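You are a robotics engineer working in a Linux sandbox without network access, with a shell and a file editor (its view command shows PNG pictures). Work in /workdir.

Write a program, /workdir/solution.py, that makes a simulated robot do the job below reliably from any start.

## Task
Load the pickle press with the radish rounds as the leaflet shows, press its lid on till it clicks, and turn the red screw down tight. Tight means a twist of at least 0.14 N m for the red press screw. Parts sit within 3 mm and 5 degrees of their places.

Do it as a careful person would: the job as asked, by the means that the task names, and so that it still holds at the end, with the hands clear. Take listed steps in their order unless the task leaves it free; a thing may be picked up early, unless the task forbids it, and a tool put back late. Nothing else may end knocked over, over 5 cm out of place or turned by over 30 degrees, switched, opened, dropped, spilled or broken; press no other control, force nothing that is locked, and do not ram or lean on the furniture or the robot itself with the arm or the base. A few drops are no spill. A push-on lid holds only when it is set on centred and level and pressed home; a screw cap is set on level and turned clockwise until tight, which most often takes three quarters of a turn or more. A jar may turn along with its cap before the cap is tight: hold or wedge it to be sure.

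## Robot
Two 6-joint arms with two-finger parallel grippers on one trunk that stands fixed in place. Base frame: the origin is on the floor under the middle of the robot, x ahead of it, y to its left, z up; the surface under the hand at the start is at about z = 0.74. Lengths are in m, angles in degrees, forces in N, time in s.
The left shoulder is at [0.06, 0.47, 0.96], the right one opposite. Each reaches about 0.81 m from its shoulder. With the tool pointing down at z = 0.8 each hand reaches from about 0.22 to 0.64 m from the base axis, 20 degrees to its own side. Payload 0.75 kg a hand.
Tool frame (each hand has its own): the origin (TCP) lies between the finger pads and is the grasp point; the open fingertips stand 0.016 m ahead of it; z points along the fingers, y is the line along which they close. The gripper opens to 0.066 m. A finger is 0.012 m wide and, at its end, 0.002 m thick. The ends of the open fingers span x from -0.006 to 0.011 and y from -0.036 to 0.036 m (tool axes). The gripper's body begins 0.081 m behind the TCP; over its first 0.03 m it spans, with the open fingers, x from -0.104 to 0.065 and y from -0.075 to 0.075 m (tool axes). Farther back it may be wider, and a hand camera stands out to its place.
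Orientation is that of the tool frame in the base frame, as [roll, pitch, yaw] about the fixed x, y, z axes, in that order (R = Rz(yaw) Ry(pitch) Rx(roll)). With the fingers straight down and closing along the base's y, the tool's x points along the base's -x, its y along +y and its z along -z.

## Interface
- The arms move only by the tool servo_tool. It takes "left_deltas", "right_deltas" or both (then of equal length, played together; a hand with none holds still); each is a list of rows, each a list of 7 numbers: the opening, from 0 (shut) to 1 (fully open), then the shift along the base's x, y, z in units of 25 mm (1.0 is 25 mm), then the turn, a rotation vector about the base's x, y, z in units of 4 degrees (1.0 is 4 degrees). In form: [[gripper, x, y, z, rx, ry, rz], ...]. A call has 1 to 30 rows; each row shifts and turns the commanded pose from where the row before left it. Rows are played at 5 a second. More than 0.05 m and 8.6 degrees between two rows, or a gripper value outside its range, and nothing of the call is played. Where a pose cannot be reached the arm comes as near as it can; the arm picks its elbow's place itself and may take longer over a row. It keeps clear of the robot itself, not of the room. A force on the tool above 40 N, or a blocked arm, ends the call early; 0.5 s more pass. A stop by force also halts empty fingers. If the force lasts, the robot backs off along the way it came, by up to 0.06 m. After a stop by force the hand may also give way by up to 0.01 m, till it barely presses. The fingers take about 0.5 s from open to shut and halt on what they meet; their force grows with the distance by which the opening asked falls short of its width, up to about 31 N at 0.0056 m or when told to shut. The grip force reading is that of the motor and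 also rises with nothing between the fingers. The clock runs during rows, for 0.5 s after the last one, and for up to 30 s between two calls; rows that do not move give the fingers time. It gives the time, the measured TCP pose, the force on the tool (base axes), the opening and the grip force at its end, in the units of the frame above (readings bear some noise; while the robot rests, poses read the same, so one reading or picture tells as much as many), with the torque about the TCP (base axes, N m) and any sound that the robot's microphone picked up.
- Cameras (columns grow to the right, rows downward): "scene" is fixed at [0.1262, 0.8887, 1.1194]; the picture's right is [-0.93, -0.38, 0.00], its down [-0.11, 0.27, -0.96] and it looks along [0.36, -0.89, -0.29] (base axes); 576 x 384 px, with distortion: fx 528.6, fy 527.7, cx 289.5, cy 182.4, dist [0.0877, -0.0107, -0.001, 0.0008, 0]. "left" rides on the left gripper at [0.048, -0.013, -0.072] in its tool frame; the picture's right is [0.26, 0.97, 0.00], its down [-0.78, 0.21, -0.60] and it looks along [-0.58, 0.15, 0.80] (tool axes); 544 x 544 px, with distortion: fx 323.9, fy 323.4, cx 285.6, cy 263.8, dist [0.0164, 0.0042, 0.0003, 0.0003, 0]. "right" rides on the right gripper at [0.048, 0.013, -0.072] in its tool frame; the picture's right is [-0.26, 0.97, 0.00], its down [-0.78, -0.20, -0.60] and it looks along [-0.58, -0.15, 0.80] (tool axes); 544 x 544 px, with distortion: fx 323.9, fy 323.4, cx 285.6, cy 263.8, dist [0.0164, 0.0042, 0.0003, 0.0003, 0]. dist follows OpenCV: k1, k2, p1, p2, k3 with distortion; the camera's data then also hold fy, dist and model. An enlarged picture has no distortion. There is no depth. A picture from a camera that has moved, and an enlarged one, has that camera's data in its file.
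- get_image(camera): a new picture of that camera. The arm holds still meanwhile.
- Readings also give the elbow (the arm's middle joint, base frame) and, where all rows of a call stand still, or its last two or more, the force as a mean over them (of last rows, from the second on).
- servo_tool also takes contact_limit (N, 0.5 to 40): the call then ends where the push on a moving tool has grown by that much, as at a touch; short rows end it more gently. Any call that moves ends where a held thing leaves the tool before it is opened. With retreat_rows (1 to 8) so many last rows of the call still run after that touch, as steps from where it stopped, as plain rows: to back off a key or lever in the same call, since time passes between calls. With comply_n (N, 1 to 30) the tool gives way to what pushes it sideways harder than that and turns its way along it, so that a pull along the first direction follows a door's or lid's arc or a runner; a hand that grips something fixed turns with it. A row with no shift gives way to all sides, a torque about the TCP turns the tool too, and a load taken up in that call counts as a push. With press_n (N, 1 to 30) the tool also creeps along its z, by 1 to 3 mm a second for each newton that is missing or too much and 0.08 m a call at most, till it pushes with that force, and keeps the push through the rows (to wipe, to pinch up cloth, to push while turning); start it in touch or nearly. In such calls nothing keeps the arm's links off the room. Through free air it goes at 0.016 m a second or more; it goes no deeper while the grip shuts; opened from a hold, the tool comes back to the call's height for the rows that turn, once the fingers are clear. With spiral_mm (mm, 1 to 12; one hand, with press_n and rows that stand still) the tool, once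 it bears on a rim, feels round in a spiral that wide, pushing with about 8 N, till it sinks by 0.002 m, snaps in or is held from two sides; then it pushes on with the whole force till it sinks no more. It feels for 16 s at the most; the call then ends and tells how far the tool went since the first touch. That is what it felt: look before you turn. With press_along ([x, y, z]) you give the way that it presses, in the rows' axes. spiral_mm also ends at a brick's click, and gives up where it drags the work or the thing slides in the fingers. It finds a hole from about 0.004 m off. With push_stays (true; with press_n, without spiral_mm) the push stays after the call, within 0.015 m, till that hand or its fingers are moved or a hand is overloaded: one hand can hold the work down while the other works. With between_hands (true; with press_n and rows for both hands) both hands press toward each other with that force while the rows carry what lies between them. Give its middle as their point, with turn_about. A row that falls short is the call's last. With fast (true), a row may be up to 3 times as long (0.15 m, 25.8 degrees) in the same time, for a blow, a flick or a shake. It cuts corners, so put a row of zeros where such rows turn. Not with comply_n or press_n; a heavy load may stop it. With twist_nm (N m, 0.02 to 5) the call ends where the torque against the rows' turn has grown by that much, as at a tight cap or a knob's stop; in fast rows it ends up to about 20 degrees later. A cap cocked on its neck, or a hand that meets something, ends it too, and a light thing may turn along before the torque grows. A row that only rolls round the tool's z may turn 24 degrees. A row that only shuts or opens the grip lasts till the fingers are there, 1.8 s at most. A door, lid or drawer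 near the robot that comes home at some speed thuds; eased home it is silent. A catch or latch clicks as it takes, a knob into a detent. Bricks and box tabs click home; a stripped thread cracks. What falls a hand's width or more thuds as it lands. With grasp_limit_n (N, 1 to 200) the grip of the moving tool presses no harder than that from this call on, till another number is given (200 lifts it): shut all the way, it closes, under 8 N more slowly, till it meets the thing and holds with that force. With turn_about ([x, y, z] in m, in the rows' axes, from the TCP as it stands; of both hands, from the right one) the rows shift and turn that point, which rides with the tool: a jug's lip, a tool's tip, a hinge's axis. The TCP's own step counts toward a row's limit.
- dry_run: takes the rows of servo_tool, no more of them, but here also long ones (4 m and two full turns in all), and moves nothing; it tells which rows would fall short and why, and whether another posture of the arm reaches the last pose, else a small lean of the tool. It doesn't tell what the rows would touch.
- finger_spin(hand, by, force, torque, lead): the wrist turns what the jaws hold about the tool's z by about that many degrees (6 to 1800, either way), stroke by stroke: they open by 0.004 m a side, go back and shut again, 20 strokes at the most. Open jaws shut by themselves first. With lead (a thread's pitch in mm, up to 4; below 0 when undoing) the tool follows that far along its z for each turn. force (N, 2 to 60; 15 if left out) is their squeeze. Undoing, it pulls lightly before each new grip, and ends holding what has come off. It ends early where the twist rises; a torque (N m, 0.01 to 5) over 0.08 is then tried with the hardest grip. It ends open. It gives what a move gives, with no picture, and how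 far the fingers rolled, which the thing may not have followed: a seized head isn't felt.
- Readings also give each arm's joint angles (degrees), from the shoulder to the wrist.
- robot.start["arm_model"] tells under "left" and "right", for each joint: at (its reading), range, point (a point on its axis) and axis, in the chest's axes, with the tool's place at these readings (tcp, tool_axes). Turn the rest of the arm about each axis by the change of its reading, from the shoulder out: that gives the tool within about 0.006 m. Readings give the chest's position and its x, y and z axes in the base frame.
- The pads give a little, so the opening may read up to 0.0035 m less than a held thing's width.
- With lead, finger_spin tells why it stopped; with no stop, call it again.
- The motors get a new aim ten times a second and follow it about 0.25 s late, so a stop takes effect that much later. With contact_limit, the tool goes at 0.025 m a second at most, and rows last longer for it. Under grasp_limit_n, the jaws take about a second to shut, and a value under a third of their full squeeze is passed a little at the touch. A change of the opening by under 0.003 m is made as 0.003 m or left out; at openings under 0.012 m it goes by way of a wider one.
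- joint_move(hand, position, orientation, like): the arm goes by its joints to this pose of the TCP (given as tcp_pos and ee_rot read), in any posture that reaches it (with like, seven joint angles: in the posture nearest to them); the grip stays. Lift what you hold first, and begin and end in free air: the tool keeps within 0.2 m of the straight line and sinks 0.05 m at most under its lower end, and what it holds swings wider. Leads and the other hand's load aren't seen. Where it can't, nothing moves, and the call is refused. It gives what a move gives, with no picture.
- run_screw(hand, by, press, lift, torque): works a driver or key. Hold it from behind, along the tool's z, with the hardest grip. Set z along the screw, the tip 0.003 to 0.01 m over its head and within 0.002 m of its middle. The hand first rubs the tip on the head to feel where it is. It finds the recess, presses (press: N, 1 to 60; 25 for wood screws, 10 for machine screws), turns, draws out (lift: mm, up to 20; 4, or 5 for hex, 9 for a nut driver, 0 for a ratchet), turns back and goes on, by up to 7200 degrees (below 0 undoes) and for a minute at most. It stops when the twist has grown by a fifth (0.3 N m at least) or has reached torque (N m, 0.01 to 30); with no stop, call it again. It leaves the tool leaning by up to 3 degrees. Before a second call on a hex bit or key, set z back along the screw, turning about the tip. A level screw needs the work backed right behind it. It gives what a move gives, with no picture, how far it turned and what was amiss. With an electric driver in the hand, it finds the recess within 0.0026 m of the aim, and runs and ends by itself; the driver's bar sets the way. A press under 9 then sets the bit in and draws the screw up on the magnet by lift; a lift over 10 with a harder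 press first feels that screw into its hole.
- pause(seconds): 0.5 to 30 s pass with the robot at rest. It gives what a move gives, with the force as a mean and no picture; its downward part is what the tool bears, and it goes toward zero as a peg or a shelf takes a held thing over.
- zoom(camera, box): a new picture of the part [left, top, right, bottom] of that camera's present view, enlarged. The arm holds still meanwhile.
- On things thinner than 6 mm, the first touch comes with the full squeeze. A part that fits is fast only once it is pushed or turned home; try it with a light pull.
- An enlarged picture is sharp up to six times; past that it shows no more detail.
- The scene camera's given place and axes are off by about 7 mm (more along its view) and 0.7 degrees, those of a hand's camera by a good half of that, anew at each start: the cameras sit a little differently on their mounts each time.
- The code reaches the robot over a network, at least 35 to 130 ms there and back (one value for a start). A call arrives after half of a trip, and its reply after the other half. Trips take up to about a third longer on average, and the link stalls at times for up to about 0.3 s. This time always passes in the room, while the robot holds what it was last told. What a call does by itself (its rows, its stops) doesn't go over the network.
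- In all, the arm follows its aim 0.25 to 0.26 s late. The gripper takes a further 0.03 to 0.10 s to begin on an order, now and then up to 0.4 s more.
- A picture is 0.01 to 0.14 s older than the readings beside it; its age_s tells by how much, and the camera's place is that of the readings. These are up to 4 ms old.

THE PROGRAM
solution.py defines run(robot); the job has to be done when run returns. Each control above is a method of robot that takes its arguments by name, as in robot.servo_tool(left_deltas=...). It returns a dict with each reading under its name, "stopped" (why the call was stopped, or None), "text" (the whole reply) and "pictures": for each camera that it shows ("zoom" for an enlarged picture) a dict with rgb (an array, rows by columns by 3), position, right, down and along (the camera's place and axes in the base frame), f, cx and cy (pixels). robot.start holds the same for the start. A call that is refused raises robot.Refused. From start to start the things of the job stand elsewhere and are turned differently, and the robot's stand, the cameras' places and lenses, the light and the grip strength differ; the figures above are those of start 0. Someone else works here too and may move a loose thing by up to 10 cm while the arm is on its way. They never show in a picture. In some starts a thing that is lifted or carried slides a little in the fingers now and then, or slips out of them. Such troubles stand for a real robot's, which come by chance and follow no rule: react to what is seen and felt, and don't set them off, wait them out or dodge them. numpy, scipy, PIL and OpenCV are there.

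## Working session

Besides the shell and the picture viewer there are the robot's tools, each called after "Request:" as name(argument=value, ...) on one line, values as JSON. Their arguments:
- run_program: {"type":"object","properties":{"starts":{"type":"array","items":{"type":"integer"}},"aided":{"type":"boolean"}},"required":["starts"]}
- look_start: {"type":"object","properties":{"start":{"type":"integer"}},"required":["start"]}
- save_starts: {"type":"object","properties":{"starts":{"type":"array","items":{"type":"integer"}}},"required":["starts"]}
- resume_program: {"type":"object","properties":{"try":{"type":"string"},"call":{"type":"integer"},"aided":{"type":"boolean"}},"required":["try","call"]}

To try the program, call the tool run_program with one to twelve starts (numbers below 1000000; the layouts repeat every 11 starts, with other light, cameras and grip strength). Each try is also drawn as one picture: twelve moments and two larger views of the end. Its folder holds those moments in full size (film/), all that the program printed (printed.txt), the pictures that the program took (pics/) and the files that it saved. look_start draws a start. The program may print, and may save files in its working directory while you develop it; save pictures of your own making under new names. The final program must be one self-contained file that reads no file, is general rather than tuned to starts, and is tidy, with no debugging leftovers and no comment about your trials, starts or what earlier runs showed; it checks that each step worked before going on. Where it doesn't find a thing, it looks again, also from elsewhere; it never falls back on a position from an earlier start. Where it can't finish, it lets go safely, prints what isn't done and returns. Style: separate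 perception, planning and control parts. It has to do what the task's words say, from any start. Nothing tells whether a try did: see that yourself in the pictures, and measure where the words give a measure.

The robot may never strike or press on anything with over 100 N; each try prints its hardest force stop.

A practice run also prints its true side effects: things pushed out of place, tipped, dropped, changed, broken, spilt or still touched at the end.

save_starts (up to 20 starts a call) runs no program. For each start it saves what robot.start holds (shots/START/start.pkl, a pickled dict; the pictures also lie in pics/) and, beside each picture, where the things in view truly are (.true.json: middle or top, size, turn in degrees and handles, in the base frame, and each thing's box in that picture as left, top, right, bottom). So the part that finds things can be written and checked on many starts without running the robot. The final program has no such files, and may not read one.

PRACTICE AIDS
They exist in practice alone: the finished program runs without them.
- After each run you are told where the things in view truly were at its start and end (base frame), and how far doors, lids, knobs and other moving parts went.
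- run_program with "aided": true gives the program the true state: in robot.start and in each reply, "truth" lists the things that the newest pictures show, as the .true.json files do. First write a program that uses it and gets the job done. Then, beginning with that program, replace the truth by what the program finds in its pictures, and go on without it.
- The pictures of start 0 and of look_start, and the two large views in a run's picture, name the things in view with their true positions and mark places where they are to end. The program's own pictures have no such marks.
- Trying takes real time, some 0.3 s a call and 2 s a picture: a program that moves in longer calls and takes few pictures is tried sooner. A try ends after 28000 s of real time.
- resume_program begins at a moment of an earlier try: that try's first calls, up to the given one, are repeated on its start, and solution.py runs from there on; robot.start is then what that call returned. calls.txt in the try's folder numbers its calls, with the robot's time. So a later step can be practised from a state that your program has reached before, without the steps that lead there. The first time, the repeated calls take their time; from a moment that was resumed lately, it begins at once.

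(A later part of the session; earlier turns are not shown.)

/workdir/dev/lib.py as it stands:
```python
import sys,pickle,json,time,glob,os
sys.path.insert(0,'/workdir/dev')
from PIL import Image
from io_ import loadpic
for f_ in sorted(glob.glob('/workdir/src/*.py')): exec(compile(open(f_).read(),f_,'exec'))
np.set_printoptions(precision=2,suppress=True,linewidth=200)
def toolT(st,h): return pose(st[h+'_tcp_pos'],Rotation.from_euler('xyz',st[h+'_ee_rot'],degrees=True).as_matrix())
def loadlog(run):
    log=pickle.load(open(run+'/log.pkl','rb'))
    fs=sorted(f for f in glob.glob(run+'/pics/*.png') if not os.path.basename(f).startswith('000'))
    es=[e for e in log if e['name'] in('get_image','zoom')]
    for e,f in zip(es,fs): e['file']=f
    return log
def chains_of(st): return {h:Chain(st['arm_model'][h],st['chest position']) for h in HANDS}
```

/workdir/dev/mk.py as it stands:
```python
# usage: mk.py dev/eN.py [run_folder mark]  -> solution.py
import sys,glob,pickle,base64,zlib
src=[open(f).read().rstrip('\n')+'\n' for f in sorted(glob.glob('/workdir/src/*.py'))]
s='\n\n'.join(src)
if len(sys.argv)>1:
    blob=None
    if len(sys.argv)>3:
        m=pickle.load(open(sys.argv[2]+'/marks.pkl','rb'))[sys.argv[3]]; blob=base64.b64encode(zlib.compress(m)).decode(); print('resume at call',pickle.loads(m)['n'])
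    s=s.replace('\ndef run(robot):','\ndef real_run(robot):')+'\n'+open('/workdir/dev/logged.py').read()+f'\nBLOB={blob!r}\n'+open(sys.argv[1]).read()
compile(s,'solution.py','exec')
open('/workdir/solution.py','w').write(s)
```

```bash
cd /workdir; export OMP_NUM_THREADS=1; cat dev/moves.py; python3 dev/moves.py runs/04[0-9]_* runs/038_* runs/05* 2>&1 | cut -c1-170 | tail -50; (python3 dev/t11.py 100 220 > tmp/t11.txt 2>&1 &)
```

```text
exec(open('/workdir/dev/lib.py').read())
import re,glob
for run in sorted(sum([glob.glob(a) for a in sys.argv[1:]],[])):
    log=pickle.load(open(run+'/log.pkl','rb')); last={}; prev=None; out=open(run+'/out.txt').read()
    for e in log:
        if 'truth' not in e: continue
        if e['name']=='servo_tool' and 'grasp_limit_n' in e['args']: pass
        by=collections.defaultdict(list)
        for t in e['truth']:
            if t.get('centre'): by[t['name']].append(t)
        for n,ts in by.items():
            old=last.get(n,[])
            for t in ts:
                c=np.array(t['centre'])
                if old and e['n']>17 and len(ts)==len(old):
                    o=min(old,key=lambda o:np.linalg.norm(np.array(o['centre'])-c)) if len(ts)==1 else None
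                    if o is None:
                        gone=[o for o in old if min(np.linalg.norm(np.array(o['centre'])-x['centre']) for x in ts)>0.012]
                        if len(gone)!=1 or min(np.linalg.norm(np.array(o['centre'])-c) for o in old)<0.012: continue
                        o=gone[0]
                    d=c-o['centre']
                    if 0.012<np.linalg.norm(d)<0.11 and abs(d[2])<0.009 and c[2]<0.775 and e['name']=='servo_tool' and min(e['left_width'],e['right_width'])>0.015 and e['left_grip_force']<6 and e['right_grip_force']<6: print(run[5:],e['n'],n,o['centre'],np.round(d*1000),'yaw',o['yaw'],t['yaw'],'tilt',t['tilt'])
            last[n]=ts
038_start143 92 radish round [0.312, 0.096, 0.751] [-49.   4.   0.] yaw 78.0 79.0 tilt 0
040_start153 253 pressure plate [0.3, 0.102, 0.751] [10. 72.  0.] yaw -180.0 -179.0 tilt 0
040_start154 65 radish round [0.309, 0.094, 0.751] [-47. -20.   0.] yaw 82.0 88.0 tilt 0
040_start155 218 pressure plate [0.29, 0.115, 0.751] [ 38. -68.   0.] yaw -91.0 -92.0 tilt 0
040_start157 19 drain rack [0.298, 0.035, 0.753] [22. 21.  0.] yaw -81.0 -81.0 tilt 0
040_start161 391 pressure plate [0.351, -0.101, 0.751] [-10.  79.   0.] yaw -96.0 -95.0 tilt 0
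042_start162 19 drain rack [0.295, 0.044, 0.753] [31. 33.  0.] yaw -83.0 -83.0 tilt 0
043_start165 18 drain rack [0.31, 0.095, 0.753] [-29.  -9.   0.] yaw -88.0 -88.0 tilt 0
043_start166 18 drain rack [0.291, -0.037, 0.753] [ 26. -30.   0.] yaw -94.0 -95.0 tilt 0
Traceback (most recent call last):
  File "/workdir/dev/moves.py", line 4, in <module>
    log=pickle.load(open(run+'/log.pkl','rb')); last={}; prev=None; out=open(run+'/out.txt').read()
                    ~~~~^^^^^^^^^^^^^^^^^^^^^
FileNotFoundError: [Errno 2] No such file or directory: 'runs/044_start169/log.pkl'
```

```bash
cd /workdir; sleep 570; cat tmp/t11.txt | cut -c1-200
```

```text
112 [0.  0.1] 17 ['dear 17 rad(550,-41) radish 17']
118 [0. 0.] 16 ['dear 16 rad(590,-29) radish 28']
131 [0.  0.1] 15 ['dear 15 rad(571,-92) radish 28']
170 [0.   0.15] 15 ['dear 15 rad(614,-115) radish 45']
185 [0.   0.15] 15 ['dear 15 rad(617,-191) radish 37']
204 [0. 0.] 4 ['touch cuplid scr(480,-172) screw 49']
```

```bash
cd /workdir; sleep 150; tail -n 8 tmp/t11.txt | cut -c1-200; cat src/g_arm.py
```

```text
112 [0.  0.1] 17 ['dear 17 rad(550,-41) radish 17']
118 [0. 0.] 16 ['dear 16 rad(590,-29) radish 28']
131 [0.  0.1] 15 ['dear 15 rad(571,-92) radish 28']
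170 [0.   0.15] 15 ['dear 15 rad(614,-115) radish 45']
185 [0.   0.15] 15 ['dear 15 rad(617,-191) radish 37']
204 [0. 0.] 4 ['touch cuplid scr(480,-172) screw 49']
120 inf 0.0 touch 0.008333333333333333 worst cost pct [ 6.71 10.78 12.47 14.98]
# ----------------------------------------------------------------------------
# Control, part 1: an arm with soft joints
# ----------------------------------------------------------------------------
class Arm:
    """Drives one arm so that its true joints follow a path.

    The joints droop under the arm's weight, and friction holds each until the
    command leads it by a dead band. So the command is kept ahead by both, and is
    taken back to the band's middle after a move, where the joints don't creep.
    A small Kalman filter learns where the robot's own command lies (six values),
    how it wanders (three) and how wide the bands are (six).
    """
    ROW = np.array([25 * MM] * 3 + [4 * DEG] * 3)
    DROOP = np.array([0, 1.37, 1.05, 6.0, 5.5, 0]) * DEG
    LOADED_BANDS = np.array([0, 0.68, 0, 0, 0, 0]) * DEG
    SCATTER = np.array([0.06, 0.09, 0.13, 0.12, 0.14, 0.16]) * DEG
    WANDER = 0.7 * MM
    LINK_WEIGHT = 5.0
    ROLL_STIFFNESS = 13.0

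    def __init__(self, robot, world, hand):
        self.robot, self.world, self.hand = robot, world, hand
        self.chain = world.chains[hand]
        self.bands, self.wander = np.array([0.28, 0.13, 0.47, 0.11, 0.1, 0.3]) * DEG, np.zeros(3)
        self.covariance = np.diag(np.r_[np.zeros(6), np.full(3, self.WANDER),
                                        np.full(6, 0.08 * DEG)] ** 2)
        self.read(robot.start)
        self.opening, self.gripped, self.heard = self.width, 0.0, None
        self.idling = [0.15]
        self.lose_command()

    def read(self, reply):
        self.reply = reply
        self.width = self.world.width[self.hand] = reply[f"{self.hand}_width"]
        self.world.moved(self.hand, self.chain.solve(stated_pose(reply, self.hand)))

    @property
    def readings(self):
        return self.world.angles[self.hand]

    @property
    def angles(self):
        """The joints' true angles, as far as they are known."""
        return self.readings + self.world.error(self.hand)

    @property
    def pose(self):
        return self.world.frame(self.hand)

    @property
    def torque(self):
        """The wrist's torque as read, clockwise from above."""
        return self.reply[f"{self.hand}_wrist_torque"][2]

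    @property
    def twist(self):
        """The torque beyond the wrist's friction, which is what it reads when idling."""
        return self.torque - np.median(self.idling)

    @property
    def squeeze(self):
        return self.reply[f"{self.hand}_grip_force"]

    def command_for(self, q, ways=0):
        """The command that rests the readings at q after the joints went those ways (-1 to 1)."""
        torques = self.chain.torques(q)
        if self.push:
            torques = torques + self.push / self.LINK_WEIGHT * self.chain.slopes(q)[2]
        return q - self.DROOP * torques + ways * (self.bands + self.LOADED_BANDS * np.abs(torques))

    def lose_command(self):
        """The robot has set its own command; guess it, and learn it anew from the next moves."""
        self.push = 0.0
        self.command = self.command_for(self.readings)
        self.covariance[:6], self.covariance[:, :6] = 0, 0
        self.covariance[:6, :6] = np.diag(sigmas(4, 0.5) ** 2)

    def shift_command(self, step):
        self.command = self.chain.solve(nudged(self.chain.forward(self.command), step))

    def fade(self, distance):
        """The farther the tool goes, the less of the command's wander is left."""
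        kept = np.exp(-distance / (40 * MM))
        self.shift_command(np.r_[(kept - 1) * self.wander, np.zeros(3)])
        self.wander = kept * self.wander
        self.covariance[6:9] *= kept
        self.covariance[:, 6:9] *= kept
        self.covariance[6:9, 6:9] += (1 - kept ** 2) * self.WANDER ** 2 * np.eye(3)

    def learn(self, start, goal, ways):
        """Joints that slid in free air, or failed to, show the command's place and their band."""
        slid = np.maximum((self.readings - start) * ways, (goal - self.readings) * ways) > 0.3 * DEG
        joints = np.linalg.inv(self.chain.slopes(goal))
        slopes = np.c_[joints, joints[:, :3], -np.diag(ways)][slid]
        expected = slopes @ self.covariance @ slopes.T + np.diag(self.SCATTER[slid] ** 2)
        gain = self.covariance @ slopes.T @ np.linalg.inv(expected)
        limit = 3 * np.sqrt(np.diag(expected))
        step = gain @ np.clip((self.readings - goal)[slid], -limit, limit)
        self.covariance -= gain @ slopes @ self.covariance
        self.shift_command(step[:6] + np.r_[step[6:9], np.zeros(3)])
        self.wander, self.bands = self.wander + step[6:9], self.bands + step[9:]

    def rows_to(self, command):
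        """The rows that take the command there; a single one, unless it would be too long."""
        size = offset(self.chain.forward(command), self.chain.forward(self.command)) / self.ROW
        count = 1 + int(np.linalg.norm(size.reshape(2, 3), axis=1).max() / 1.9)
        self.command = command
        return [[min(self.opening / Gripper.OPEN, 1.0), *(size / count).tolist()]] * count

    def still(self, count):
        return self.rows_to(self.command) * count

    def play(self, rows, **options):
        """Play rows; tell why the robot stopped short, if it did."""
        for first in range(0, len(rows), 30):
            self.read(self.robot.servo_tool(
                **{f"{self.hand}_deltas": rows[first:first + 30]}, **options))
            self.heard = self.heard or self.reply.get("heard")
            stopped = self.reply["stopped"] or next(
                (remark for remark in self.reply if "out of reach" in remark), None)
            if stopped:
                if self.world.held(self.hand):
                    self.read(self.robot.pause(seconds=1.5))
                self.lose_command()
                self.check_load()
                return stopped
        self.check_load()
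        return None

    def check_load(self):
        name = self.world.held(self.hand)
        if name and self.width < 0.65 * self.gripped:
            self.world.attach(name, None)
            raise Setback(f"the {name} slipped out of the fingers")

    def follow(self, path, free=True, **options):
        """Follow a path of true joint angles, through free air or into touch."""
        path = np.array(path) - self.world.error(self.hand)
        rows, start, ways = [], self.readings, np.zeros(6)
        self.fade(np.linalg.norm(offset(self.chain.forward(path[-1]),
                                        self.chain.forward(start))[:3]))
        goal = turned = start
        for q in path:
            going = np.abs(q - goal) > np.where(np.sign(q - goal) == ways, 0, 0.12 * DEG)
            turned = np.where(going & (np.sign(q - goal) != ways), goal, turned)
            ways, goal = np.where(going, np.sign(q - goal), ways), np.where(going, q, goal)
            rows += self.rows_to(self.command_for(goal, ways))
        stopped = self.play(rows + self.still(2) + self.rows_to(self.command_for(goal)), **options)
        if free and stopped:
            raise Setback(f"the {self.hand} arm was stopped: {stopped}")
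        if free:
            self.learn(turned, goal, ways)
        return stopped

    def glide(self, *poses, step=6 * MM, **options):
        """Go slowly along straight lines through the poses."""
        corners = [self.angles] + [self.chain.solve(T) for T in poses]
        return self.follow([q for a, b in zip(corners, corners[1:])
                            for q in path_between(self.chain, a, b, step, 2.5 * DEG)], **options)

    def reached(self, target, slack):
        """Whether the hand has come down to the target."""
        return offset(self.pose, target)[2] < slack

    def settle(self, target, across=1.1 * MM, upright=1.4 * MM):
        """Go to the target, and try again while the miss is more than that."""
        for _ in range(10):
            miss = offset(self.pose, target)
            if np.linalg.norm(miss[:2]) < across and abs(miss[2]) < upright:
                break
            self.glide(target)

    def bear_down(self, target, force):
        """Push straight down with that force on what the tool touches at the target."""
        q, rows = self.chain.solve(target) - self.world.error(self.hand), []
        steps = 2 + int(abs(force - self.push) / 4)
        for self.push in np.linspace(self.push, force, steps)[1:]:
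            rows += self.rows_to(self.command_for(q))
        return self.play(rows + self.still(3))

    def open(self, width, rows=3):
        """Set the fingers' gap, in so many even steps."""
        steps = []
        for self.opening in np.linspace(self.width, min(width, Gripper.OPEN), rows + 1)[1:]:
            steps += self.still(1)
        self.play(steps + self.still(1))

    def shut(self, force):
        self.opening = 0.0
        self.play(self.still(3), grasp_limit_n=force)
        self.gripped = self.width

    def roll(self, angle, step, **options):
        """Turn the wrist alone, so far a row; a positive angle is clockwise from above."""
        count = int(np.ceil(abs(angle) / step))
        stopped = self.play([row for _ in range(count) for row in self.rows_to(
            self.command + np.r_[np.zeros(5), angle / count])] + self.still(2), **options)
        if options:
            self.covariance[:3, :3] += (0.7 * MM) ** 2 * np.eye(3)
        return stopped
```

```bash
cd /workdir; export OMP_NUM_THREADS=1; python3 dev/mk.py dev/full.py; cat dev/fin.py; cat dev/tight.py
```

```text
# usage: fin.py runs...  dithered true radish misses (aided): early and late in the tightening; from tub and from rack
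exec(open('/workdir/dev/lib.py').read())
import re
for run in sys.argv[1:]:
    log=pickle.load(open(run+'/log.pkl','rb')); out=open(run+'/out.txt').read()
    m=re.findall(r'MARK tighten screw call (\d+)',out)
    if not m: print(run,'no tightening'); continue
    a=int(m[0]); rows=[]
    for e in log[a:]:
        tr=lambda n:[t for t in e.get('truth',[]) if t['name']==n]
        if not tr('pickle press tub'): continue
        t=tr('pickle press tub')[0]; c=np.array(t['centre']); y0=t['yaw'] if not rows else y0; R=rz((wrap(y0,90)+t['yaw']-y0)*DEG)[:2,:2]; row=np.full((5,2),np.nan)
        for r in tr('radish round'):
            p=(np.array(r['centre'])-c)[:2]@R/MM; row[int((p>0)@[1,2])]=p-28*np.sign(p)
        for r in tr('drain rack'): row[4]=(np.array(r['centre'])-c)[:2]@R/MM
        rows.append(row)
    rows=np.array(rows); A,B=np.nanmean(rows[:45],0),np.nanmean(rows[-55:],0)
    n=lambda v:np.linalg.norm(v,axis=-1)
    print(run[-3:],'early',np.round(n(A[:4]),1),'late',np.round(n(B[:4]),1),'from rack',np.round(n(B[:4]-B[4]),1),'shift',np.round((B-A)[:4].mean(0),1),'rack',np.round(A[4],1),np.round(B[4],1),'drags',out.count('DRAG'))
# usage: tight.py runs...  the screw's way down (aided): turns in all, last estimate, last readings
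exec(open('/workdir/dev/lib.py').read())
import re
for run in sys.argv[1:]:
    log=pickle.load(open(run+'/log.pkl','rb')); out=open(run+'/out.txt').read()
    m=re.findall(r'MARK tighten screw call (\d+)',out)
    if not m: continue
    a=int(m[0]); ys=[];zs=[];est=[]
    for e in log[a:]:
        tr=lambda n:[t for t in e.get('truth',[]) if t['name']==n]
        if tr('red press screw') and tr('pickle press lid'): s,l=tr('red press screw')[0],tr('pickle press lid')[0]; ys.append(s['yaw']-l['yaw']); zs.append(s['centre'][2])
        if 'est' in e: est.append((e['est']['screw'][0][2,3]-e['est']['lid'][0][2,3]+LEVELS['lid'])/MM)
    d=-np.diff(ys)%360; d[d>340]-=360; cum=np.r_[0,np.cumsum(d)]; zs=np.array(zs)
    at=[int(cum[-1]-cum[np.argmax(zs<z)]) if (zs<z).any() else None for z in(.8255,.8245,.8235)]
    steps=re.findall(r'step \S+ (\S+)',out)[-14:]
    print(run[-3:],'turned',int(cum[-1]),'rel yaw',int(ys[-1]%360),'z',zs[-1],'since 825/824/823',at,'est',np.round([est[0],est[-1]],1),' '.join(s[1:] for s in steps))
```

Request:
run_program(starts=[220,221,222,223,224,225,226,227,228,229,230], aided=true)

```text
start 220: the program ran to its end; ended at 1096 s after 556 calls; force stops 0; side effects: none; picture: runs/052_start220/film.png
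truly, at the start (base frame, m): pickle press tub middle [0.442, 0.082, 0.773], turned -90.0 degrees; drain rack middle [0.31, 0.095, 0.753], turned -88.0 degrees; pressure plate middle [0.314, 0.222, 0.751], turned -88.0 degrees; radish round middle [0.35, -0.068, 0.755], turned -105.0 degrees; radish round middle [0.576, 0.023, 0.751], turned 79.0 degrees; radish round middle [0.408, -0.05, 0.759], turned -90.0 degrees; radish round middle [0.58, -0.048, 0.751], turned 79.0 degrees; pickle press lid middle [0.455, 0.261, 0.757], turned -86.0 degrees; red press screw middle [0.598, 0.239, 0.761], turned 84.0 degrees; steel tea infuser middle [0.283, -0.13, 0.762], turned -90.0 degrees; blue guest cup middle [0.423, -0.13, 0.773], turned -90.0 degrees; tea ball middle [0.353, -0.13, 0.751], turned -90.0 degrees; radish dish middle [0.395, -0.025, 0.744], turned -90.0 degrees; wooden saucer middle [0.523, -0.13, 0.746], turned -90.0 degrees; pink napkin middle [0.367, -0.33, 0.746], its own corners [[0.253, -0.239, 0.744], [0.266, -0.483, 0.753], [0.369, -0.256, 0.745], [0.502, -0.224, 0.744]], 66% lying open; screw holder middle [0.565, 0.17, 0.755], turned -90.0 degrees
truly, at the end (base frame, m): pickle press tub middle [0.432, 0.084, 0.773], turned -93.0 degrees; drain rack middle [0.433, 0.083, 0.756], turned -93.0 degrees; pressure plate middle [0.433, 0.084, 0.783], turned -93.0 degrees; radish round middle [0.462, 0.111, 0.761], turned 162.0 degrees; radish round middle [0.407, 0.113, 0.761], turned -158.0 degrees; pickle press lid middle [0.432, 0.084, 0.816], turned 177.0 degrees; red press screw middle [0.432, 0.084, 0.823], turned -3.0 degrees; pink napkin middle [0.367, -0.33, 0.746], its own corners [[0.253, -0.239, 0.744], [0.266, -0.483, 0.753],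 [0.369, -0.256, 0.745], [0.502, -0.224, 0.744]], 66% lying open; steel tea infuser middle [0.283, -0.13, 0.762], turned -90.0 degrees; tea ball middle [0.353, -0.13, 0.751], turned -90.0 degrees; blue guest cup middle [0.423, -0.13, 0.773], turned -90.0 degrees
The press is loaded, its lid has clicked and the screw is ti

start 221: the program ran to its end; ended at 1183 s after 598 calls; force stops 0; side effects: none; picture: runs/052_start221/film.png
truly, at the start (base frame, m): pickle press tub middle [0.446, -0.045, 0.773], turned -94.0 degrees; drain rack middle [0.291, -0.037, 0.753], turned -94.0 degrees; pressure plate middle [0.29, 0.115, 0.751], turned -91.0 degrees; radish round middle [0.269, -0.178, 0.757], turned -29.0 degrees; radish round middle [0.377, -0.164, 0.759], turned -92.0 degrees; radish round middle [0.479, -0.181, 0.759], turned 114.0 degrees; radish round middle [0.56, -0.192, 0.755], turned -51.0 degrees; pickle press lid middle [0.45, 0.114, 0.757], turned -79.0 degrees; red press screw middle [0.609, -0.101, 0.761], turned 30.0 degrees; blue guest cup middle [0.423, -0.28, 0.773], turned -90.0 degrees; steel tea infuser middle [0.283, -0.28, 0.762], turned -90.0 degrees; tea ball middle [0.353, -0.28, 0.751], turned -90.0 degrees; radish dish middle [0.412, -0.165, 0.744], turned -92.0 degrees; wooden saucer middle [0.523, -0.28, 0.746], turned -90.0 degrees; screw holder middle [0.565, 0.02, 0.755], turned -90.0 degrees; pink napkin middle [0.367, -0.48, 0.746], its own corners [[0.253, -0.389, 0.744], [0.267, -0.633, 0.753], [0.369, -0.406, 0.745], [0.502, -0.374, 0.744]], 66% lying open
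truly, at the end (base frame, m): pickle press tub middle [0.436, -0.037, 0.773], turned -99.0 degrees; drain rack middle [0.436, -0.039, 0.756], turned -99.0 degrees; pressure plate middle [0.436, -0.039, 0.783], turned -99.0 degrees; radish round middle [0.459, -0.072, 0.761], turned 125.0 degrees; radish round middle [0.413, -0.009, 0.761], turned -100.0 degrees; radish round middle [0.404, -0.064, 0.761], turned 5.0 degrees; pickle press lid middle [0.436, -0.037, 0.816], turned -9.0 degrees; red press screw middle [0.436, -0.037, 0.823], turned -24.0 degrees; steel tea infuser middle [0.283, -0.28, 0.762], turned -90.0 degrees; pink napkin middle [0.367, -0.48, 0.746], its own corners [[0.253, -0.389, 0.744], [0.267, -0.633, 0.753], [0.369, -0.406, 0.745], [0.502, -0.374, 0.744]], 66% lying open; tea ball middle [0.353, -0.28, 0.751], turned -90.0 degrees; blue guest cup middle [0.423, -0.28, 0.773], turned -90.0 degrees; wooden saucer middle [0.523, -0.28, 0.746], turned -90.0 degrees; radish dish middle [0.412, -0.165, 0.744], turned -92.0 degrees
the left arm was stopped: left hand out of reach, approached
The press is loaded, its lid has clicked and the screw is ti

start 222: the program ran to its end; ended at 1065 s after 518 calls; force stops 0; side effects: none; picture: runs/052_start222/film.png
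truly, at the start (base frame, m): pickle press tub middle [0.454, -0.046, 0.773], turned -84.0 degrees; drain rack middle [0.29, -0.053, 0.753], turned -90.0 degrees; pressure plate middle [0.303, 0.091, 0.751], turned 165.0 degrees; radish round middle [0.288, -0.162, 0.759], turned -91.0 degrees; radish round middle [0.358, -0.181, 0.759], turned -21.0 degrees; radish round middle [0.426, -0.164, 0.759], turned -91.0 degrees; radish round middle [0.606, -0.184, 0.751], turned 175.0 degrees; pickle press lid middle [0.458, 0.105, 0.757], turned -96.0 degrees; red press screw middle [0.611, -0.1, 0.761], turned -22.0 degrees; blue guest cup middle [0.423, -0.28, 0.773], turned -90.0 degrees; radish dish middle [0.392, -0.164, 0.744], turned -91.0 degrees; tea ball middle [0.353, -0.28, 0.751], turned -90.0 degrees; steel tea infuser middle [0.283, -0.28, 0.762], turned -90.0 degrees; screw holder middle [0.565, 0.02, 0.755], turned -90.0 degrees; wooden saucer middle [0.523, -0.28, 0.746], turned -90.0 degrees; blue cup lid middle [0.62, -0.31, 0.755], turned -90.0 degrees
truly, at the end (base frame, m): pickle press tub middle [0.452, -0.045, 0.773], turned -88.0 degrees; drain rack middle [0.453, -0.045, 0.756], turned -88.0 degrees; pressure plate middle [0.454, -0.045, 0.783], turned -178.0 degrees; radish round middle [0.425, -0.018, 0.761], turned -94.0 degrees; radish round middle [0.426, -0.073, 0.761], turned -19.0 degrees; radish round middle [0.481, -0.072, 0.761], turned 88.0 degrees; pickle press lid middle [0.452, -0.045, 0.816], turned -178.0 degrees; red press screw middle [0.452, -0.045, 0.823], turned 47.0 degrees; steel tea infuser middle [0.283, -0.28, 0.762], turned -90.0 degrees; pink napkin middle [0.367, -0.48, 0.746], its own corners [[0.253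, -0.389, 0.744], [0.266, -0.633, 0.753], [0.369, -0.406, 0.745], [0.502, -0.374, 0.744]], 66% lying open; tea ball middle [0.353, -0.28, 0.751], turned -90.0 degrees; blue guest cup middle [0.423, -0.28, 0.773], turned -90.0 degrees; radish dish middle [0.392, -0.164, 0.744], turned -91.0 degrees; wooden saucer middle [0.523, -0.28, 0.746], turned -90.0 degrees; blue cup lid middle [0.62, -0.31, 0.755], turned -90.0 degrees
The press is loaded, its lid has clicked and the screw is ti

start 223: the program ran to its end; ended at 1255 s after 640 calls; force stops 0; side effects: none; picture: runs/052_start223/film.png
truly, at the start (base frame, m): pickle press tub middle [0.449, 0.044, 0.773], turned -88.0 degrees; drain rack middle [0.298, 0.035, 0.753], turned -81.0 degrees; pressure plate middle [0.304, 0.199, 0.751], turned 167.0 degrees; radish round middle [0.273, -0.114, 0.757], turned 139.0 degrees; radish round middle [0.367, -0.078, 0.759], turned -88.0 degrees; radish round middle [0.529, -0.056, 0.759], turned 107.0 degrees; radish round middle [0.608, 0.203, 0.751], turned -8.0 degrees; pickle press lid middle [0.453, 0.193, 0.757], turned -90.0 degrees; red press screw middle [0.638, 0.07, 0.761], turned -177.0 degrees; steel tea infuser middle [0.283, -0.18, 0.762], turned -90.0 degrees; blue guest cup middle [0.423, -0.18, 0.773], turned -90.0 degrees; tea ball middle [0.353, -0.18, 0.751], turned -90.0 degrees; radish dish middle [0.401, -0.076, 0.744], turned -88.0 degrees; wooden saucer middle [0.523, -0.18, 0.746], turned -90.0 degrees; pink napkin middle [0.367, -0.38, 0.746], its own corners [[0.253, -0.289, 0.744], [0.266, -0.533, 0.753], [0.369, -0.306, 0.745], [0.502, -0.274, 0.744]], 66% lying open; blue cup lid middle [0.62, -0.21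, 0.755], turned -90.0 degrees
truly, at the end (base frame, m): pickle press tub middle [0.441, 0.043, 0.773], turned -91.0 degrees; drain rack middle [0.442, 0.042, 0.756], turned -91.0 degrees; pressure plate middle [0.442, 0.044, 0.783], turned 89.0 degrees; radish round middle [0.468, 0.014, 0.761], turned -150.0 degrees; radish round middle [0.413, 0.015, 0.761], turned -90.0 degrees; pickle press lid middle [0.441, 0.043, 0.816], turned -91.0 degrees; red press screw middle [0.441, 0.043, 0.823], turned 44.0 degrees; pink napkin middle [0.367, -0.38, 0.746], its own corners [[0.253, -0.289, 0.744], [0.266, -0.533, 0.753], [0.369, -0.306, 0.745], [0.502, -0.274, 0.744]], 66% lying open; steel tea infuser middle [0.283, -0.18, 0.762], turned -90.0 degrees; tea ball middle [0.353, -0.18, 0.751], turned -90.0 degrees; blue guest cup middle [0.423, -0.18, 0.773], turned -90.0 degrees; wooden saucer middle [0.523, -0.18, 0.746], turned -90.0 degrees; radish dish middle [0.401, -0.076, 0.744], turned -88.0 degrees
the radish 2 slipped out of the fingers; trying again
The press is loaded, its lid has clicked and the screw is ti

start 224: the program ran to its end; ended at 1196 s after 545 calls; force stops 0; side effects: none; picture: runs/052_start224/film.png
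truly, at the start (base frame, m): pickle press tub middle [0.453, -0.055, 0.773], turned -90.0 degrees; drain rack middle [0.314, -0.051, 0.753], turned -95.0 degrees; pressure plate middle [0.401, 0.082, 0.751], turned -4.0 degrees; radish round middle [0.281, -0.158, 0.759], turned -94.0 degrees; radish round middle [0.35, -0.162, 0.759], turned -94.0 degrees; radish round middle [0.465, -0.19, 0.759], turned -97.0 degrees; radish round middle [0.613, -0.119, 0.751], turned 125.0 degrees; pickle press lid middle [0.593, 0.125, 0.757], turned 176.0 degrees; red press screw middle [0.622, -0.21, 0.761], turned -108.0 degrees; blue guest cup middle [0.423, -0.28, 0.773], turned -90.0 degrees; steel tea infuser middle [0.283, -0.28, 0.762], turned -90.0 degrees; tea ball middle [0.353, -0.28, 0.751], turned -90.0 degrees; radish dish middle [0.384, -0.164, 0.744], turned -94.0 degrees; wooden saucer middle [0.523, -0.28, 0.746], turned -90.0 degrees; screw holder middle [0.565, 0.02, 0.755], turned -90.0 degrees; pink napkin middle [0.367, -0.48, 0.746], its own corners [[0.253, -0.389, 0.744], [0.266, -0.633, 0.753], [0.369, -0.406, 0.745], [0.502, -0.374, 0.744]], 66% lying open
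truly, at the end (base frame, m): pickle press tub middle [0.465, -0.057, 0.773], turned -92.0 degrees; drain rack middle [0.466, -0.056, 0.756], turned -92.0 degrees; pressure plate middle [0.465, -0.057, 0.783], turned -1.0 degrees; radish round middle [0.436, -0.082, 0.761], turned 160.0 degrees; radish round middle [0.492, -0.084, 0.761], turned -92.0 degrees; pickle press lid middle [0.465, -0.057, 0.816], turned 178.0 degrees; red press screw middle [0.465, -0.057, 0.823], turned 57.0 degrees; steel tea infuser middle [0.283, -0.28, 0.762], turned -90.0 degrees; pink napkin middle [0.367, -0.48, 0.746], its own corners [[0.253, -0.389, 0.744], [0.266, -0.633, 0.753], [0.369, -0.406, 0.745], [0.502, -0.374, 0.744]], 66% lying open; tea ball middle [0.353, -0.28, 0.751], turned -90.0 degrees; blue guest cup middle [0.423, -0.28, 0.773], turned -90.0 degrees; radish dish middle [0.384, -0.164, 0.744], turned -94.0 degrees; wooden saucer middle [0.523, -0.28, 0.746], turned -90.0 degrees; blue cup lid middle [0.62, -0.31, 0.755], turned -90.0 degrees
the rack slipped out of the fingers; trying again
the rack slipped out of the fingers; trying again
the radish 4 is not where it was; trying again
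The press is loaded, its lid has clicked and the screw is ti

start 225: the program ran to its end; ended at 1179 s after 587 calls; force stops 0; side effects: none; picture: runs/052_start225/film.png
truly, at the start (base frame, m): pickle press tub middle [0.453, -0.055, 0.773], turned -90.0 degrees; drain rack middle [0.312, -0.057, 0.753], turned -80.0 degrees; pressure plate middle [0.297, 0.082, 0.751], turned -99.0 degrees; radish round middle [0.317, -0.179, 0.759], turned 179.0 degrees; radish round middle [0.383, -0.182, 0.759], turned -9.0 degrees; radish round middle [0.56, -0.09, 0.751], turned 122.0 degrees; radish round middle [0.582, -0.16, 0.751], turned 82.0 degrees; pickle press lid middle [0.442, 0.088, 0.757], turned -92.0 degrees; red press screw middle [0.558, -0.029, 0.761], turned -121.0 degrees; blue guest cup middle [0.423, -0.28, 0.773], turned -90.0 degrees; tea ball middle [0.353, -0.28, 0.751], turned -90.0 degrees; steel tea infuser middle [0.283, -0.28, 0.762], turned -90.0 degrees; radish dish middle [0.378, -0.178, 0.744], turned -84.0 degrees; wooden saucer middle [0.523, -0.28, 0.746], turned -90.0 degrees; blue cup lid middle [0.62, -0.31, 0.755], turned -90.0 degrees; pink napkin middle [0.367, -0.48, 0.746], its own corners [[0.253, -0.389, 0.744], [0.266, -0.633, 0.753], [0.369, -0.406, 0.745], [0.502, -0.374, 0.744]], 66% lying open
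truly, at the end (base frame, m): pickle press tub middle [0.446, -0.058, 0.773], turned -93.0 degrees; drain rack middle [0.447, -0.059, 0.756], turned -93.0 degrees; pressure plate middle [0.445, -0.06, 0.783], turned 177.0 degrees; radish round middle [0.42, -0.031, 0.761], turned -156.0 degrees; radish round middle [0.417, -0.084, 0.761], turned -123.0 degrees; radish round middle [0.476, -0.032, 0.761], turned 131.0 degrees; pickle press lid middle [0.446, -0.058, 0.816], turned 177.0 degrees; red press screw middle [0.446, -0.058, 0.823], turned 109.0 degrees; steel tea infuser middle [0.283, -0.28, 0.762], turned -90.0 degrees; pink napkin middle [0.367, -0.48, 0.746], its own corners [[0.253, -0.389, 0.744], [0.266, -0.633, 0.753], [0.369, -0.406, 0.745], [0.502, -0.374, 0.744]], 66% lying open; tea ball middle [0.353, -0.28, 0.751], turned -90.0 degrees; blue guest cup middle [0.423, -0.28, 0.773], turned -90.0 degrees; radish dish middle [0.378, -0.178, 0.744], turned -84.0 degrees; wooden saucer middle [0.523, -0.28, 0.746], turned -90.0 degrees; blue cup lid middle [0.62, -0.31, 0.755], turned -90.0 degrees
The press is loaded, its lid has clicked and the screw is ti

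start 226: the program ran to its end; ended at 1014 s after 509 calls; force stops 0; side effects: none; picture: runs/052_start226/film.png
truly, at the start (base frame, m): pickle press tub middle [0.44, -0.047, 0.773], turned -91.0 degrees; drain rack middle [0.29, -0.04, 0.753], turned -90.0 degrees; pressure plate middle [0.313, 0.108, 0.751], turned -88.0 degrees; radish round middle [0.3, -0.215, 0.758], turned -3.0 degrees; radish round middle [0.354, -0.146, 0.757], turned 3.0 degrees; radish round middle [0.614, -0.055, 0.751], turned 176.0 degrees; radish round middle [0.606, -0.171, 0.751], turned -25.0 degrees; pickle press lid middle [0.453, 0.112, 0.757], turned -87.0 degrees; red press screw middle [0.423, -0.169, 0.769], turned -101.0 degrees; blue guest cup middle [0.423, -0.28, 0.773], turned -90.0 degrees; tea ball middle [0.353, -0.28, 0.751], turned -90.0 degrees; wooden saucer middle [0.523, -0.28, 0.746], turned -90.0 degrees; radish dish middle [0.39, -0.177, 0.744], turned -86.0 degrees; steel tea infuser middle [0.283, -0.28, 0.762], turned -90.0 degrees; blue cup lid middle [0.62, -0.31, 0.755], turned -90.0 degrees; pink napkin middle [0.367, -0.48, 0.746], its own corners [[0.253, -0.389, 0.744], [0.266, -0.633, 0.753], [0.369, -0.406, 0.745], [0.502, -0.374, 0.744]], 66% lying open
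truly, at the end (base frame, m): pickle press tub middle [0.426, -0.068, 0.773], turned -96.0 degrees; drain rack middle [0.426, -0.067, 0.756], turned -96.0 degrees; pressure plate middle [0.425, -0.069, 0.783], turned 174.0 degrees; radish round middle [0.402, -0.038, 0.761], turned -115.0 degrees; radish round middle [0.455, -0.043, 0.761], turned -63.0 degrees; pickle press lid middle [0.426, -0.068, 0.816], turned 174.0 degrees; red press screw middle [0.426, -0.068, 0.823], turned 174.0 degrees; pink napkin middle [0.367, -0.48, 0.746], its own corners [[0.253, -0.389, 0.744], [0.266, -0.633, 0.753], [0.369, -0.406, 0.745], [0.502, -0.374, 0.744]], 66% lying open; tea ball middle [0.353, -0.28, 0.751], turned -90.0 degrees; blue guest cup middle [0.423, -0.28, 0.773], turned -90.0 degrees; radish dish middle [0.39, -0.177, 0.744], turned -86.0 degrees; wooden saucer middle [0.523, -0.28, 0.746], turned -90.0 degrees; blue cup lid middle [0.62, -0.31, 0.755], turned -90.0 degrees
The press is loaded, its lid has clicked and the screw is ti

start 227: the program ran to its end; ended at 1064 s after 517 calls; force stops 0; side effects: none; picture: runs/052_start227/film.png
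truly, at the start (base frame, m): pickle press tub middle [0.49, -0.1, 0.773], turned -6.0 degrees; drain rack middle [0.349, -0.101, 0.753], turned 11.0 degrees; pressure plate middle [0.37, 0.045, 0.751], turned -92.0 degrees; radish round middle [0.352, -0.22, 0.759], turned -94.0 degrees; radish round middle [0.421, -0.225, 0.759], turned -94.0 degrees; radish round middle [0.676, -0.217, 0.751], turned 157.0 degrees; radish round middle [0.558, -0.22, 0.759], turned -1.0 degrees; pickle press lid middle [0.5, 0.053, 0.757], turned -89.0 degrees; red press screw middle [0.645, -0.137, 0.761], turned -4.0 degrees; steel tea infuser middle [0.333, -0.33, 0.762], turned -90.0 degrees; tea ball middle [0.403, -0.33, 0.751], turned -90.0 degrees; radish dish middle [0.455, -0.227, 0.744], turned -94.0 degrees; blue guest cup middle [0.473, -0.33, 0.773], turned -90.0 degrees; wooden saucer middle [0.573, -0.33, 0.746], turned -90.0 degrees; screw holder middle [0.615, -0.03, 0.755], turned -90.0 degrees; pink napkin middle [0.417, -0.53, 0.746], its own corners [[0.303, -0.439, 0.744], [0.317, -0.683, 0.753], [0.419, -0.456, 0.745], [0.552, -0.424, 0.744]], 66% lying open
truly, at the end (base frame, m): pickle press tub middle [0.487, -0.096, 0.773], turned -7.0 degrees; drain rack middle [0.487, -0.096, 0.756], turned -7.0 degrees; pressure plate middle [0.488, -0.095, 0.783], turned 173.0 degrees; radish round middle [0.511, -0.127, 0.761], turned -8.0 degrees; radish round middle [0.518, -0.072, 0.761], turned 39.0 degrees; radish round middle [0.463, -0.066, 0.761], turned -143.0 degrees; pickle press lid middle [0.487, -0.096, 0.816], turned -7.0 degrees; red press screw middle [0.487, -0.096, 0.823], turned 53.0 degrees; steel tea infuser middle [0.333, -0.33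, 0.762], turned -90.0 degrees; tea ball middle [0.403, -0.33, 0.751], turned -90.0 degrees; pink napkin middle [0.417, -0.53, 0.746], its own corners [[0.303, -0.439, 0.744], [0.317, -0.683, 0.753], [0.419, -0.456, 0.745], [0.552, -0.424, 0.744]], 66% lying open; blue guest cup middle [0.473, -0.33, 0.773], turned -90.0 degrees; radish dish middle [0.455, -0.227, 0.744], turned -94.0 degrees; wooden saucer middle [0.573, -0.33, 0.746], turned -90.0 degrees
The press is loaded, its lid has clicked and the screw is ti

start 228: the program ran to its end; ended at 1198 s after 590 calls; force stops 0; side effects: none; picture: runs/052_start228/film.png
truly, at the start (base frame, m): pickle press tub middle [0.461, 0.049, 0.773], turned -90.0 degrees; drain rack middle [0.295, 0.044, 0.753], turned -83.0 degrees; pressure plate middle [0.313, 0.212, 0.751], turned -91.0 degrees; radish round middle [0.288, -0.072, 0.759], turned 30.0 degrees; radish round middle [0.462, -0.094, 0.759], turned 118.0 degrees; radish round middle [0.631, 0.167, 0.751], turned 95.0 degrees; radish round middle [0.551, -0.089, 0.759], turned -164.0 degrees; pickle press lid middle [0.445, 0.214, 0.757], turned -92.0 degrees; red press screw middle [0.634, 0.083, 0.761], turned -145.0 degrees; steel tea infuser middle [0.283, -0.18, 0.762], turned -90.0 degrees; tea ball middle [0.353, -0.18, 0.751], turned -90.0 degrees; blue guest cup middle [0.423, -0.18, 0.773], turned -90.0 degrees; radish dish middle [0.423, -0.072, 0.744], turned -95.0 degrees; wooden saucer middle [0.523, -0.18, 0.746], turned -90.0 degrees; pink napkin middle [0.367, -0.38, 0.746], its own corners [[0.253, -0.289, 0.744], [0.266, -0.533, 0.753], [0.369, -0.306, 0.745], [0.502, -0.274, 0.744]], 66% lying open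; screw holder middle [0.565, 0.12, 0.755], turned -90.0 degrees
truly, at the end (base frame, m): pickle press tub middle [0.462, 0.047, 0.773], turned -92.0 degrees; drain rack middle [0.463, 0.046, 0.756], turned -92.0 degrees; pressure plate middle [0.462, 0.047, 0.783], turned -2.0 degrees; radish round middle [0.433, 0.02, 0.761], turned 148.0 degrees; radish round middle [0.489, 0.018, 0.761], turned 143.0 degrees; pickle press lid middle [0.462, 0.047, 0.816], turned -91.0 degrees; red press screw middle [0.462, 0.047, 0.823], turned -16.0 degrees; pink napkin middle [0.367, -0.38, 0.746], its own corners [[0.253, -0.289, 0.744], [0.266, -0.533, 0.753], [0.369, -0.306, 0.745], [0.502, -0.274, 0.744]], 66% lying open; steel tea infuser middle [0.283, -0.18, 0.762], turned -90.0 degrees; tea ball middle [0.353, -0.18, 0.751], turned -90.0 degrees; blue guest cup middle [0.423, -0.18, 0.773], turned -90.0 degrees; wooden saucer middle [0.523, -0.18, 0.746], turned -90.0 degrees
the screw doesn't go into the lid; trying again
The press is loaded, its lid has clicked and the screw is ti

start 229: the program ran to its end; ended at 986 s after 485 calls; force stops 0; side effects: none; picture: runs/052_start229/film.png
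truly, at the start (base frame, m): pickle press tub middle [0.454, 0.149, 0.773], turned -90.0 degrees; drain rack middle [0.305, 0.178, 0.753], turned -85.0 degrees; pressure plate middle [0.294, 0.315, 0.751], turned -96.0 degrees; radish round middle [0.308, 0.049, 0.759], turned 173.0 degrees; radish round middle [0.382, -0.003, 0.756], turned 103.0 degrees; radish round middle [0.626, 0.146, 0.751], turned -80.0 degrees; radish round middle [0.602, 0.052, 0.751], turned -97.0 degrees; pickle press lid middle [0.448, 0.297, 0.757], turned -94.0 degrees; red press screw middle [0.506, 0.034, 0.769], turned 161.0 degrees; steel tea infuser middle [0.283, -0.08, 0.762], turned -90.0 degrees; tea ball middle [0.353, -0.08, 0.751], turned -90.0 degrees; blue guest cup middle [0.423, -0.08, 0.773], turned -90.0 degrees; radish dish middle [0.401, 0.032, 0.744], turned -92.0 degrees; wooden saucer middle [0.523, -0.08, 0.746], turned -90.0 degrees; screw holder middle [0.565, 0.22, 0.755], turned -90.0 degrees; pink napkin middle [0.367, -0.28, 0.746], its own corners [[0.253, -0.189, 0.744], [0.266, -0.433, 0.753], [0.369, -0.206, 0.745], [0.502, -0.174, 0.744]], 66% lying open
truly, at the end (base frame, m): pickle press tub middle [0.442, 0.149, 0.773], turned -91.0 degrees; drain rack middle [0.443, 0.148, 0.756], turned -91.0 degrees; pressure plate middle [0.443, 0.149, 0.783], turned -91.0 degrees; radish round middle [0.415, 0.176, 0.761], turned 169.0 degrees; radish round middle [0.472, 0.176, 0.761], turned -155.0 degrees; radish round middle [0.415, 0.121, 0.761], turned 59.0 degrees; pickle press lid middle [0.442, 0.149, 0.816], turned -92.0 degrees; red press screw middle [0.442, 0.149, 0.823], turned -2.0 degrees; pink napkin middle [0.367, -0.28, 0.746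], its own corners [[0.253, -0.189, 0.744], [0.266, -0.433, 0.753], [0.369, -0.206, 0.745], [0.502, -0.174, 0.744]], 66% lying open; steel tea infuser middle [0.283, -0.08, 0.762], turned -90.0 degrees; tea ball middle [0.353, -0.08, 0.751], turned -90.0 degrees; screw holder middle [0.565, 0.22, 0.755], turned -90.0 degrees; blue guest cup middle [0.423, -0.08, 0.773], turned -90.0 degrees
The press is loaded, its lid has clicked and the screw is ti

start 230: the program ran to its end; ended at 1124 s after 569 calls; force stops 0; side effects: none; picture: runs/052_start230/film.png
truly, at the start (base frame, m): pickle press tub middle [0.453, 0.095, 0.773], turned -90.0 degrees; drain rack middle [0.303, 0.104, 0.753], turned -92.0 degrees; pressure plate middle [0.285, 0.246, 0.751], turned 162.0 degrees; radish round middle [0.287, -0.057, 0.758], turned 60.0 degrees; radish round middle [0.361, -0.025, 0.759], turned -90.0 degrees; radish round middle [0.614, 0.081, 0.751], turned -164.0 degrees; radish round middle [0.545, -0.036, 0.755], turned 153.0 degrees; pickle press lid middle [0.454, 0.246, 0.757], turned -85.0 degrees; red press screw middle [0.595, 0.273, 0.761], turned 59.0 degrees; steel tea infuser middle [0.283, -0.13, 0.762], turned -90.0 degrees; tea ball middle [0.353, -0.13, 0.751], turned -90.0 degrees; radish dish middle [0.395, -0.025, 0.744], turned -90.0 degrees; blue guest cup middle [0.423, -0.13, 0.773], turned -90.0 degrees; screw holder middle [0.565, 0.17, 0.755], turned -90.0 degrees; wooden saucer middle [0.523, -0.13, 0.746], turned -90.0 degrees; pink napkin middle [0.367, -0.33, 0.746], its own corners [[0.253, -0.239, 0.744], [0.266, -0.483, 0.753], [0.369, -0.256, 0.745], [0.502, -0.224, 0.744]], 66% lying open
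truly, at the end (base frame, m): pickle press tub middle [0.453, 0.102, 0.773], turned -92.0 degrees; drain rack middle [0.454, 0.101, 0.756], turned -92.0 degrees; pressure plate middle [0.453, 0.102, 0.783], turned 88.0 degrees; radish round middle [0.481, 0.073, 0.761], turned 126.0 degrees; radish round middle [0.424, 0.075, 0.761], turned -22.0 degrees; pickle press lid middle [0.453, 0.102, 0.816], turned -93.0 degrees; red press screw middle [0.453, 0.102, 0.823], turned -17.0 degrees; pink napkin middle [0.367, -0.33, 0.746], its own corners [[0.253, -0.239, 0.744], [0.266, -0.483, 0.753], [0.369, -0.256, 0.745], [0.502, -0.224, 0.744]], 66% lying open; steel tea infuser middle [0.283, -0.13, 0.762], turned -90.0 degrees; tea ball middle [0.353, -0.13, 0.751], turned -90.0 degrees; blue guest cup middle [0.423, -0.13, 0.773], turned -90.0 degrees
The press is loaded, its lid has clicked and the screw is ti
```

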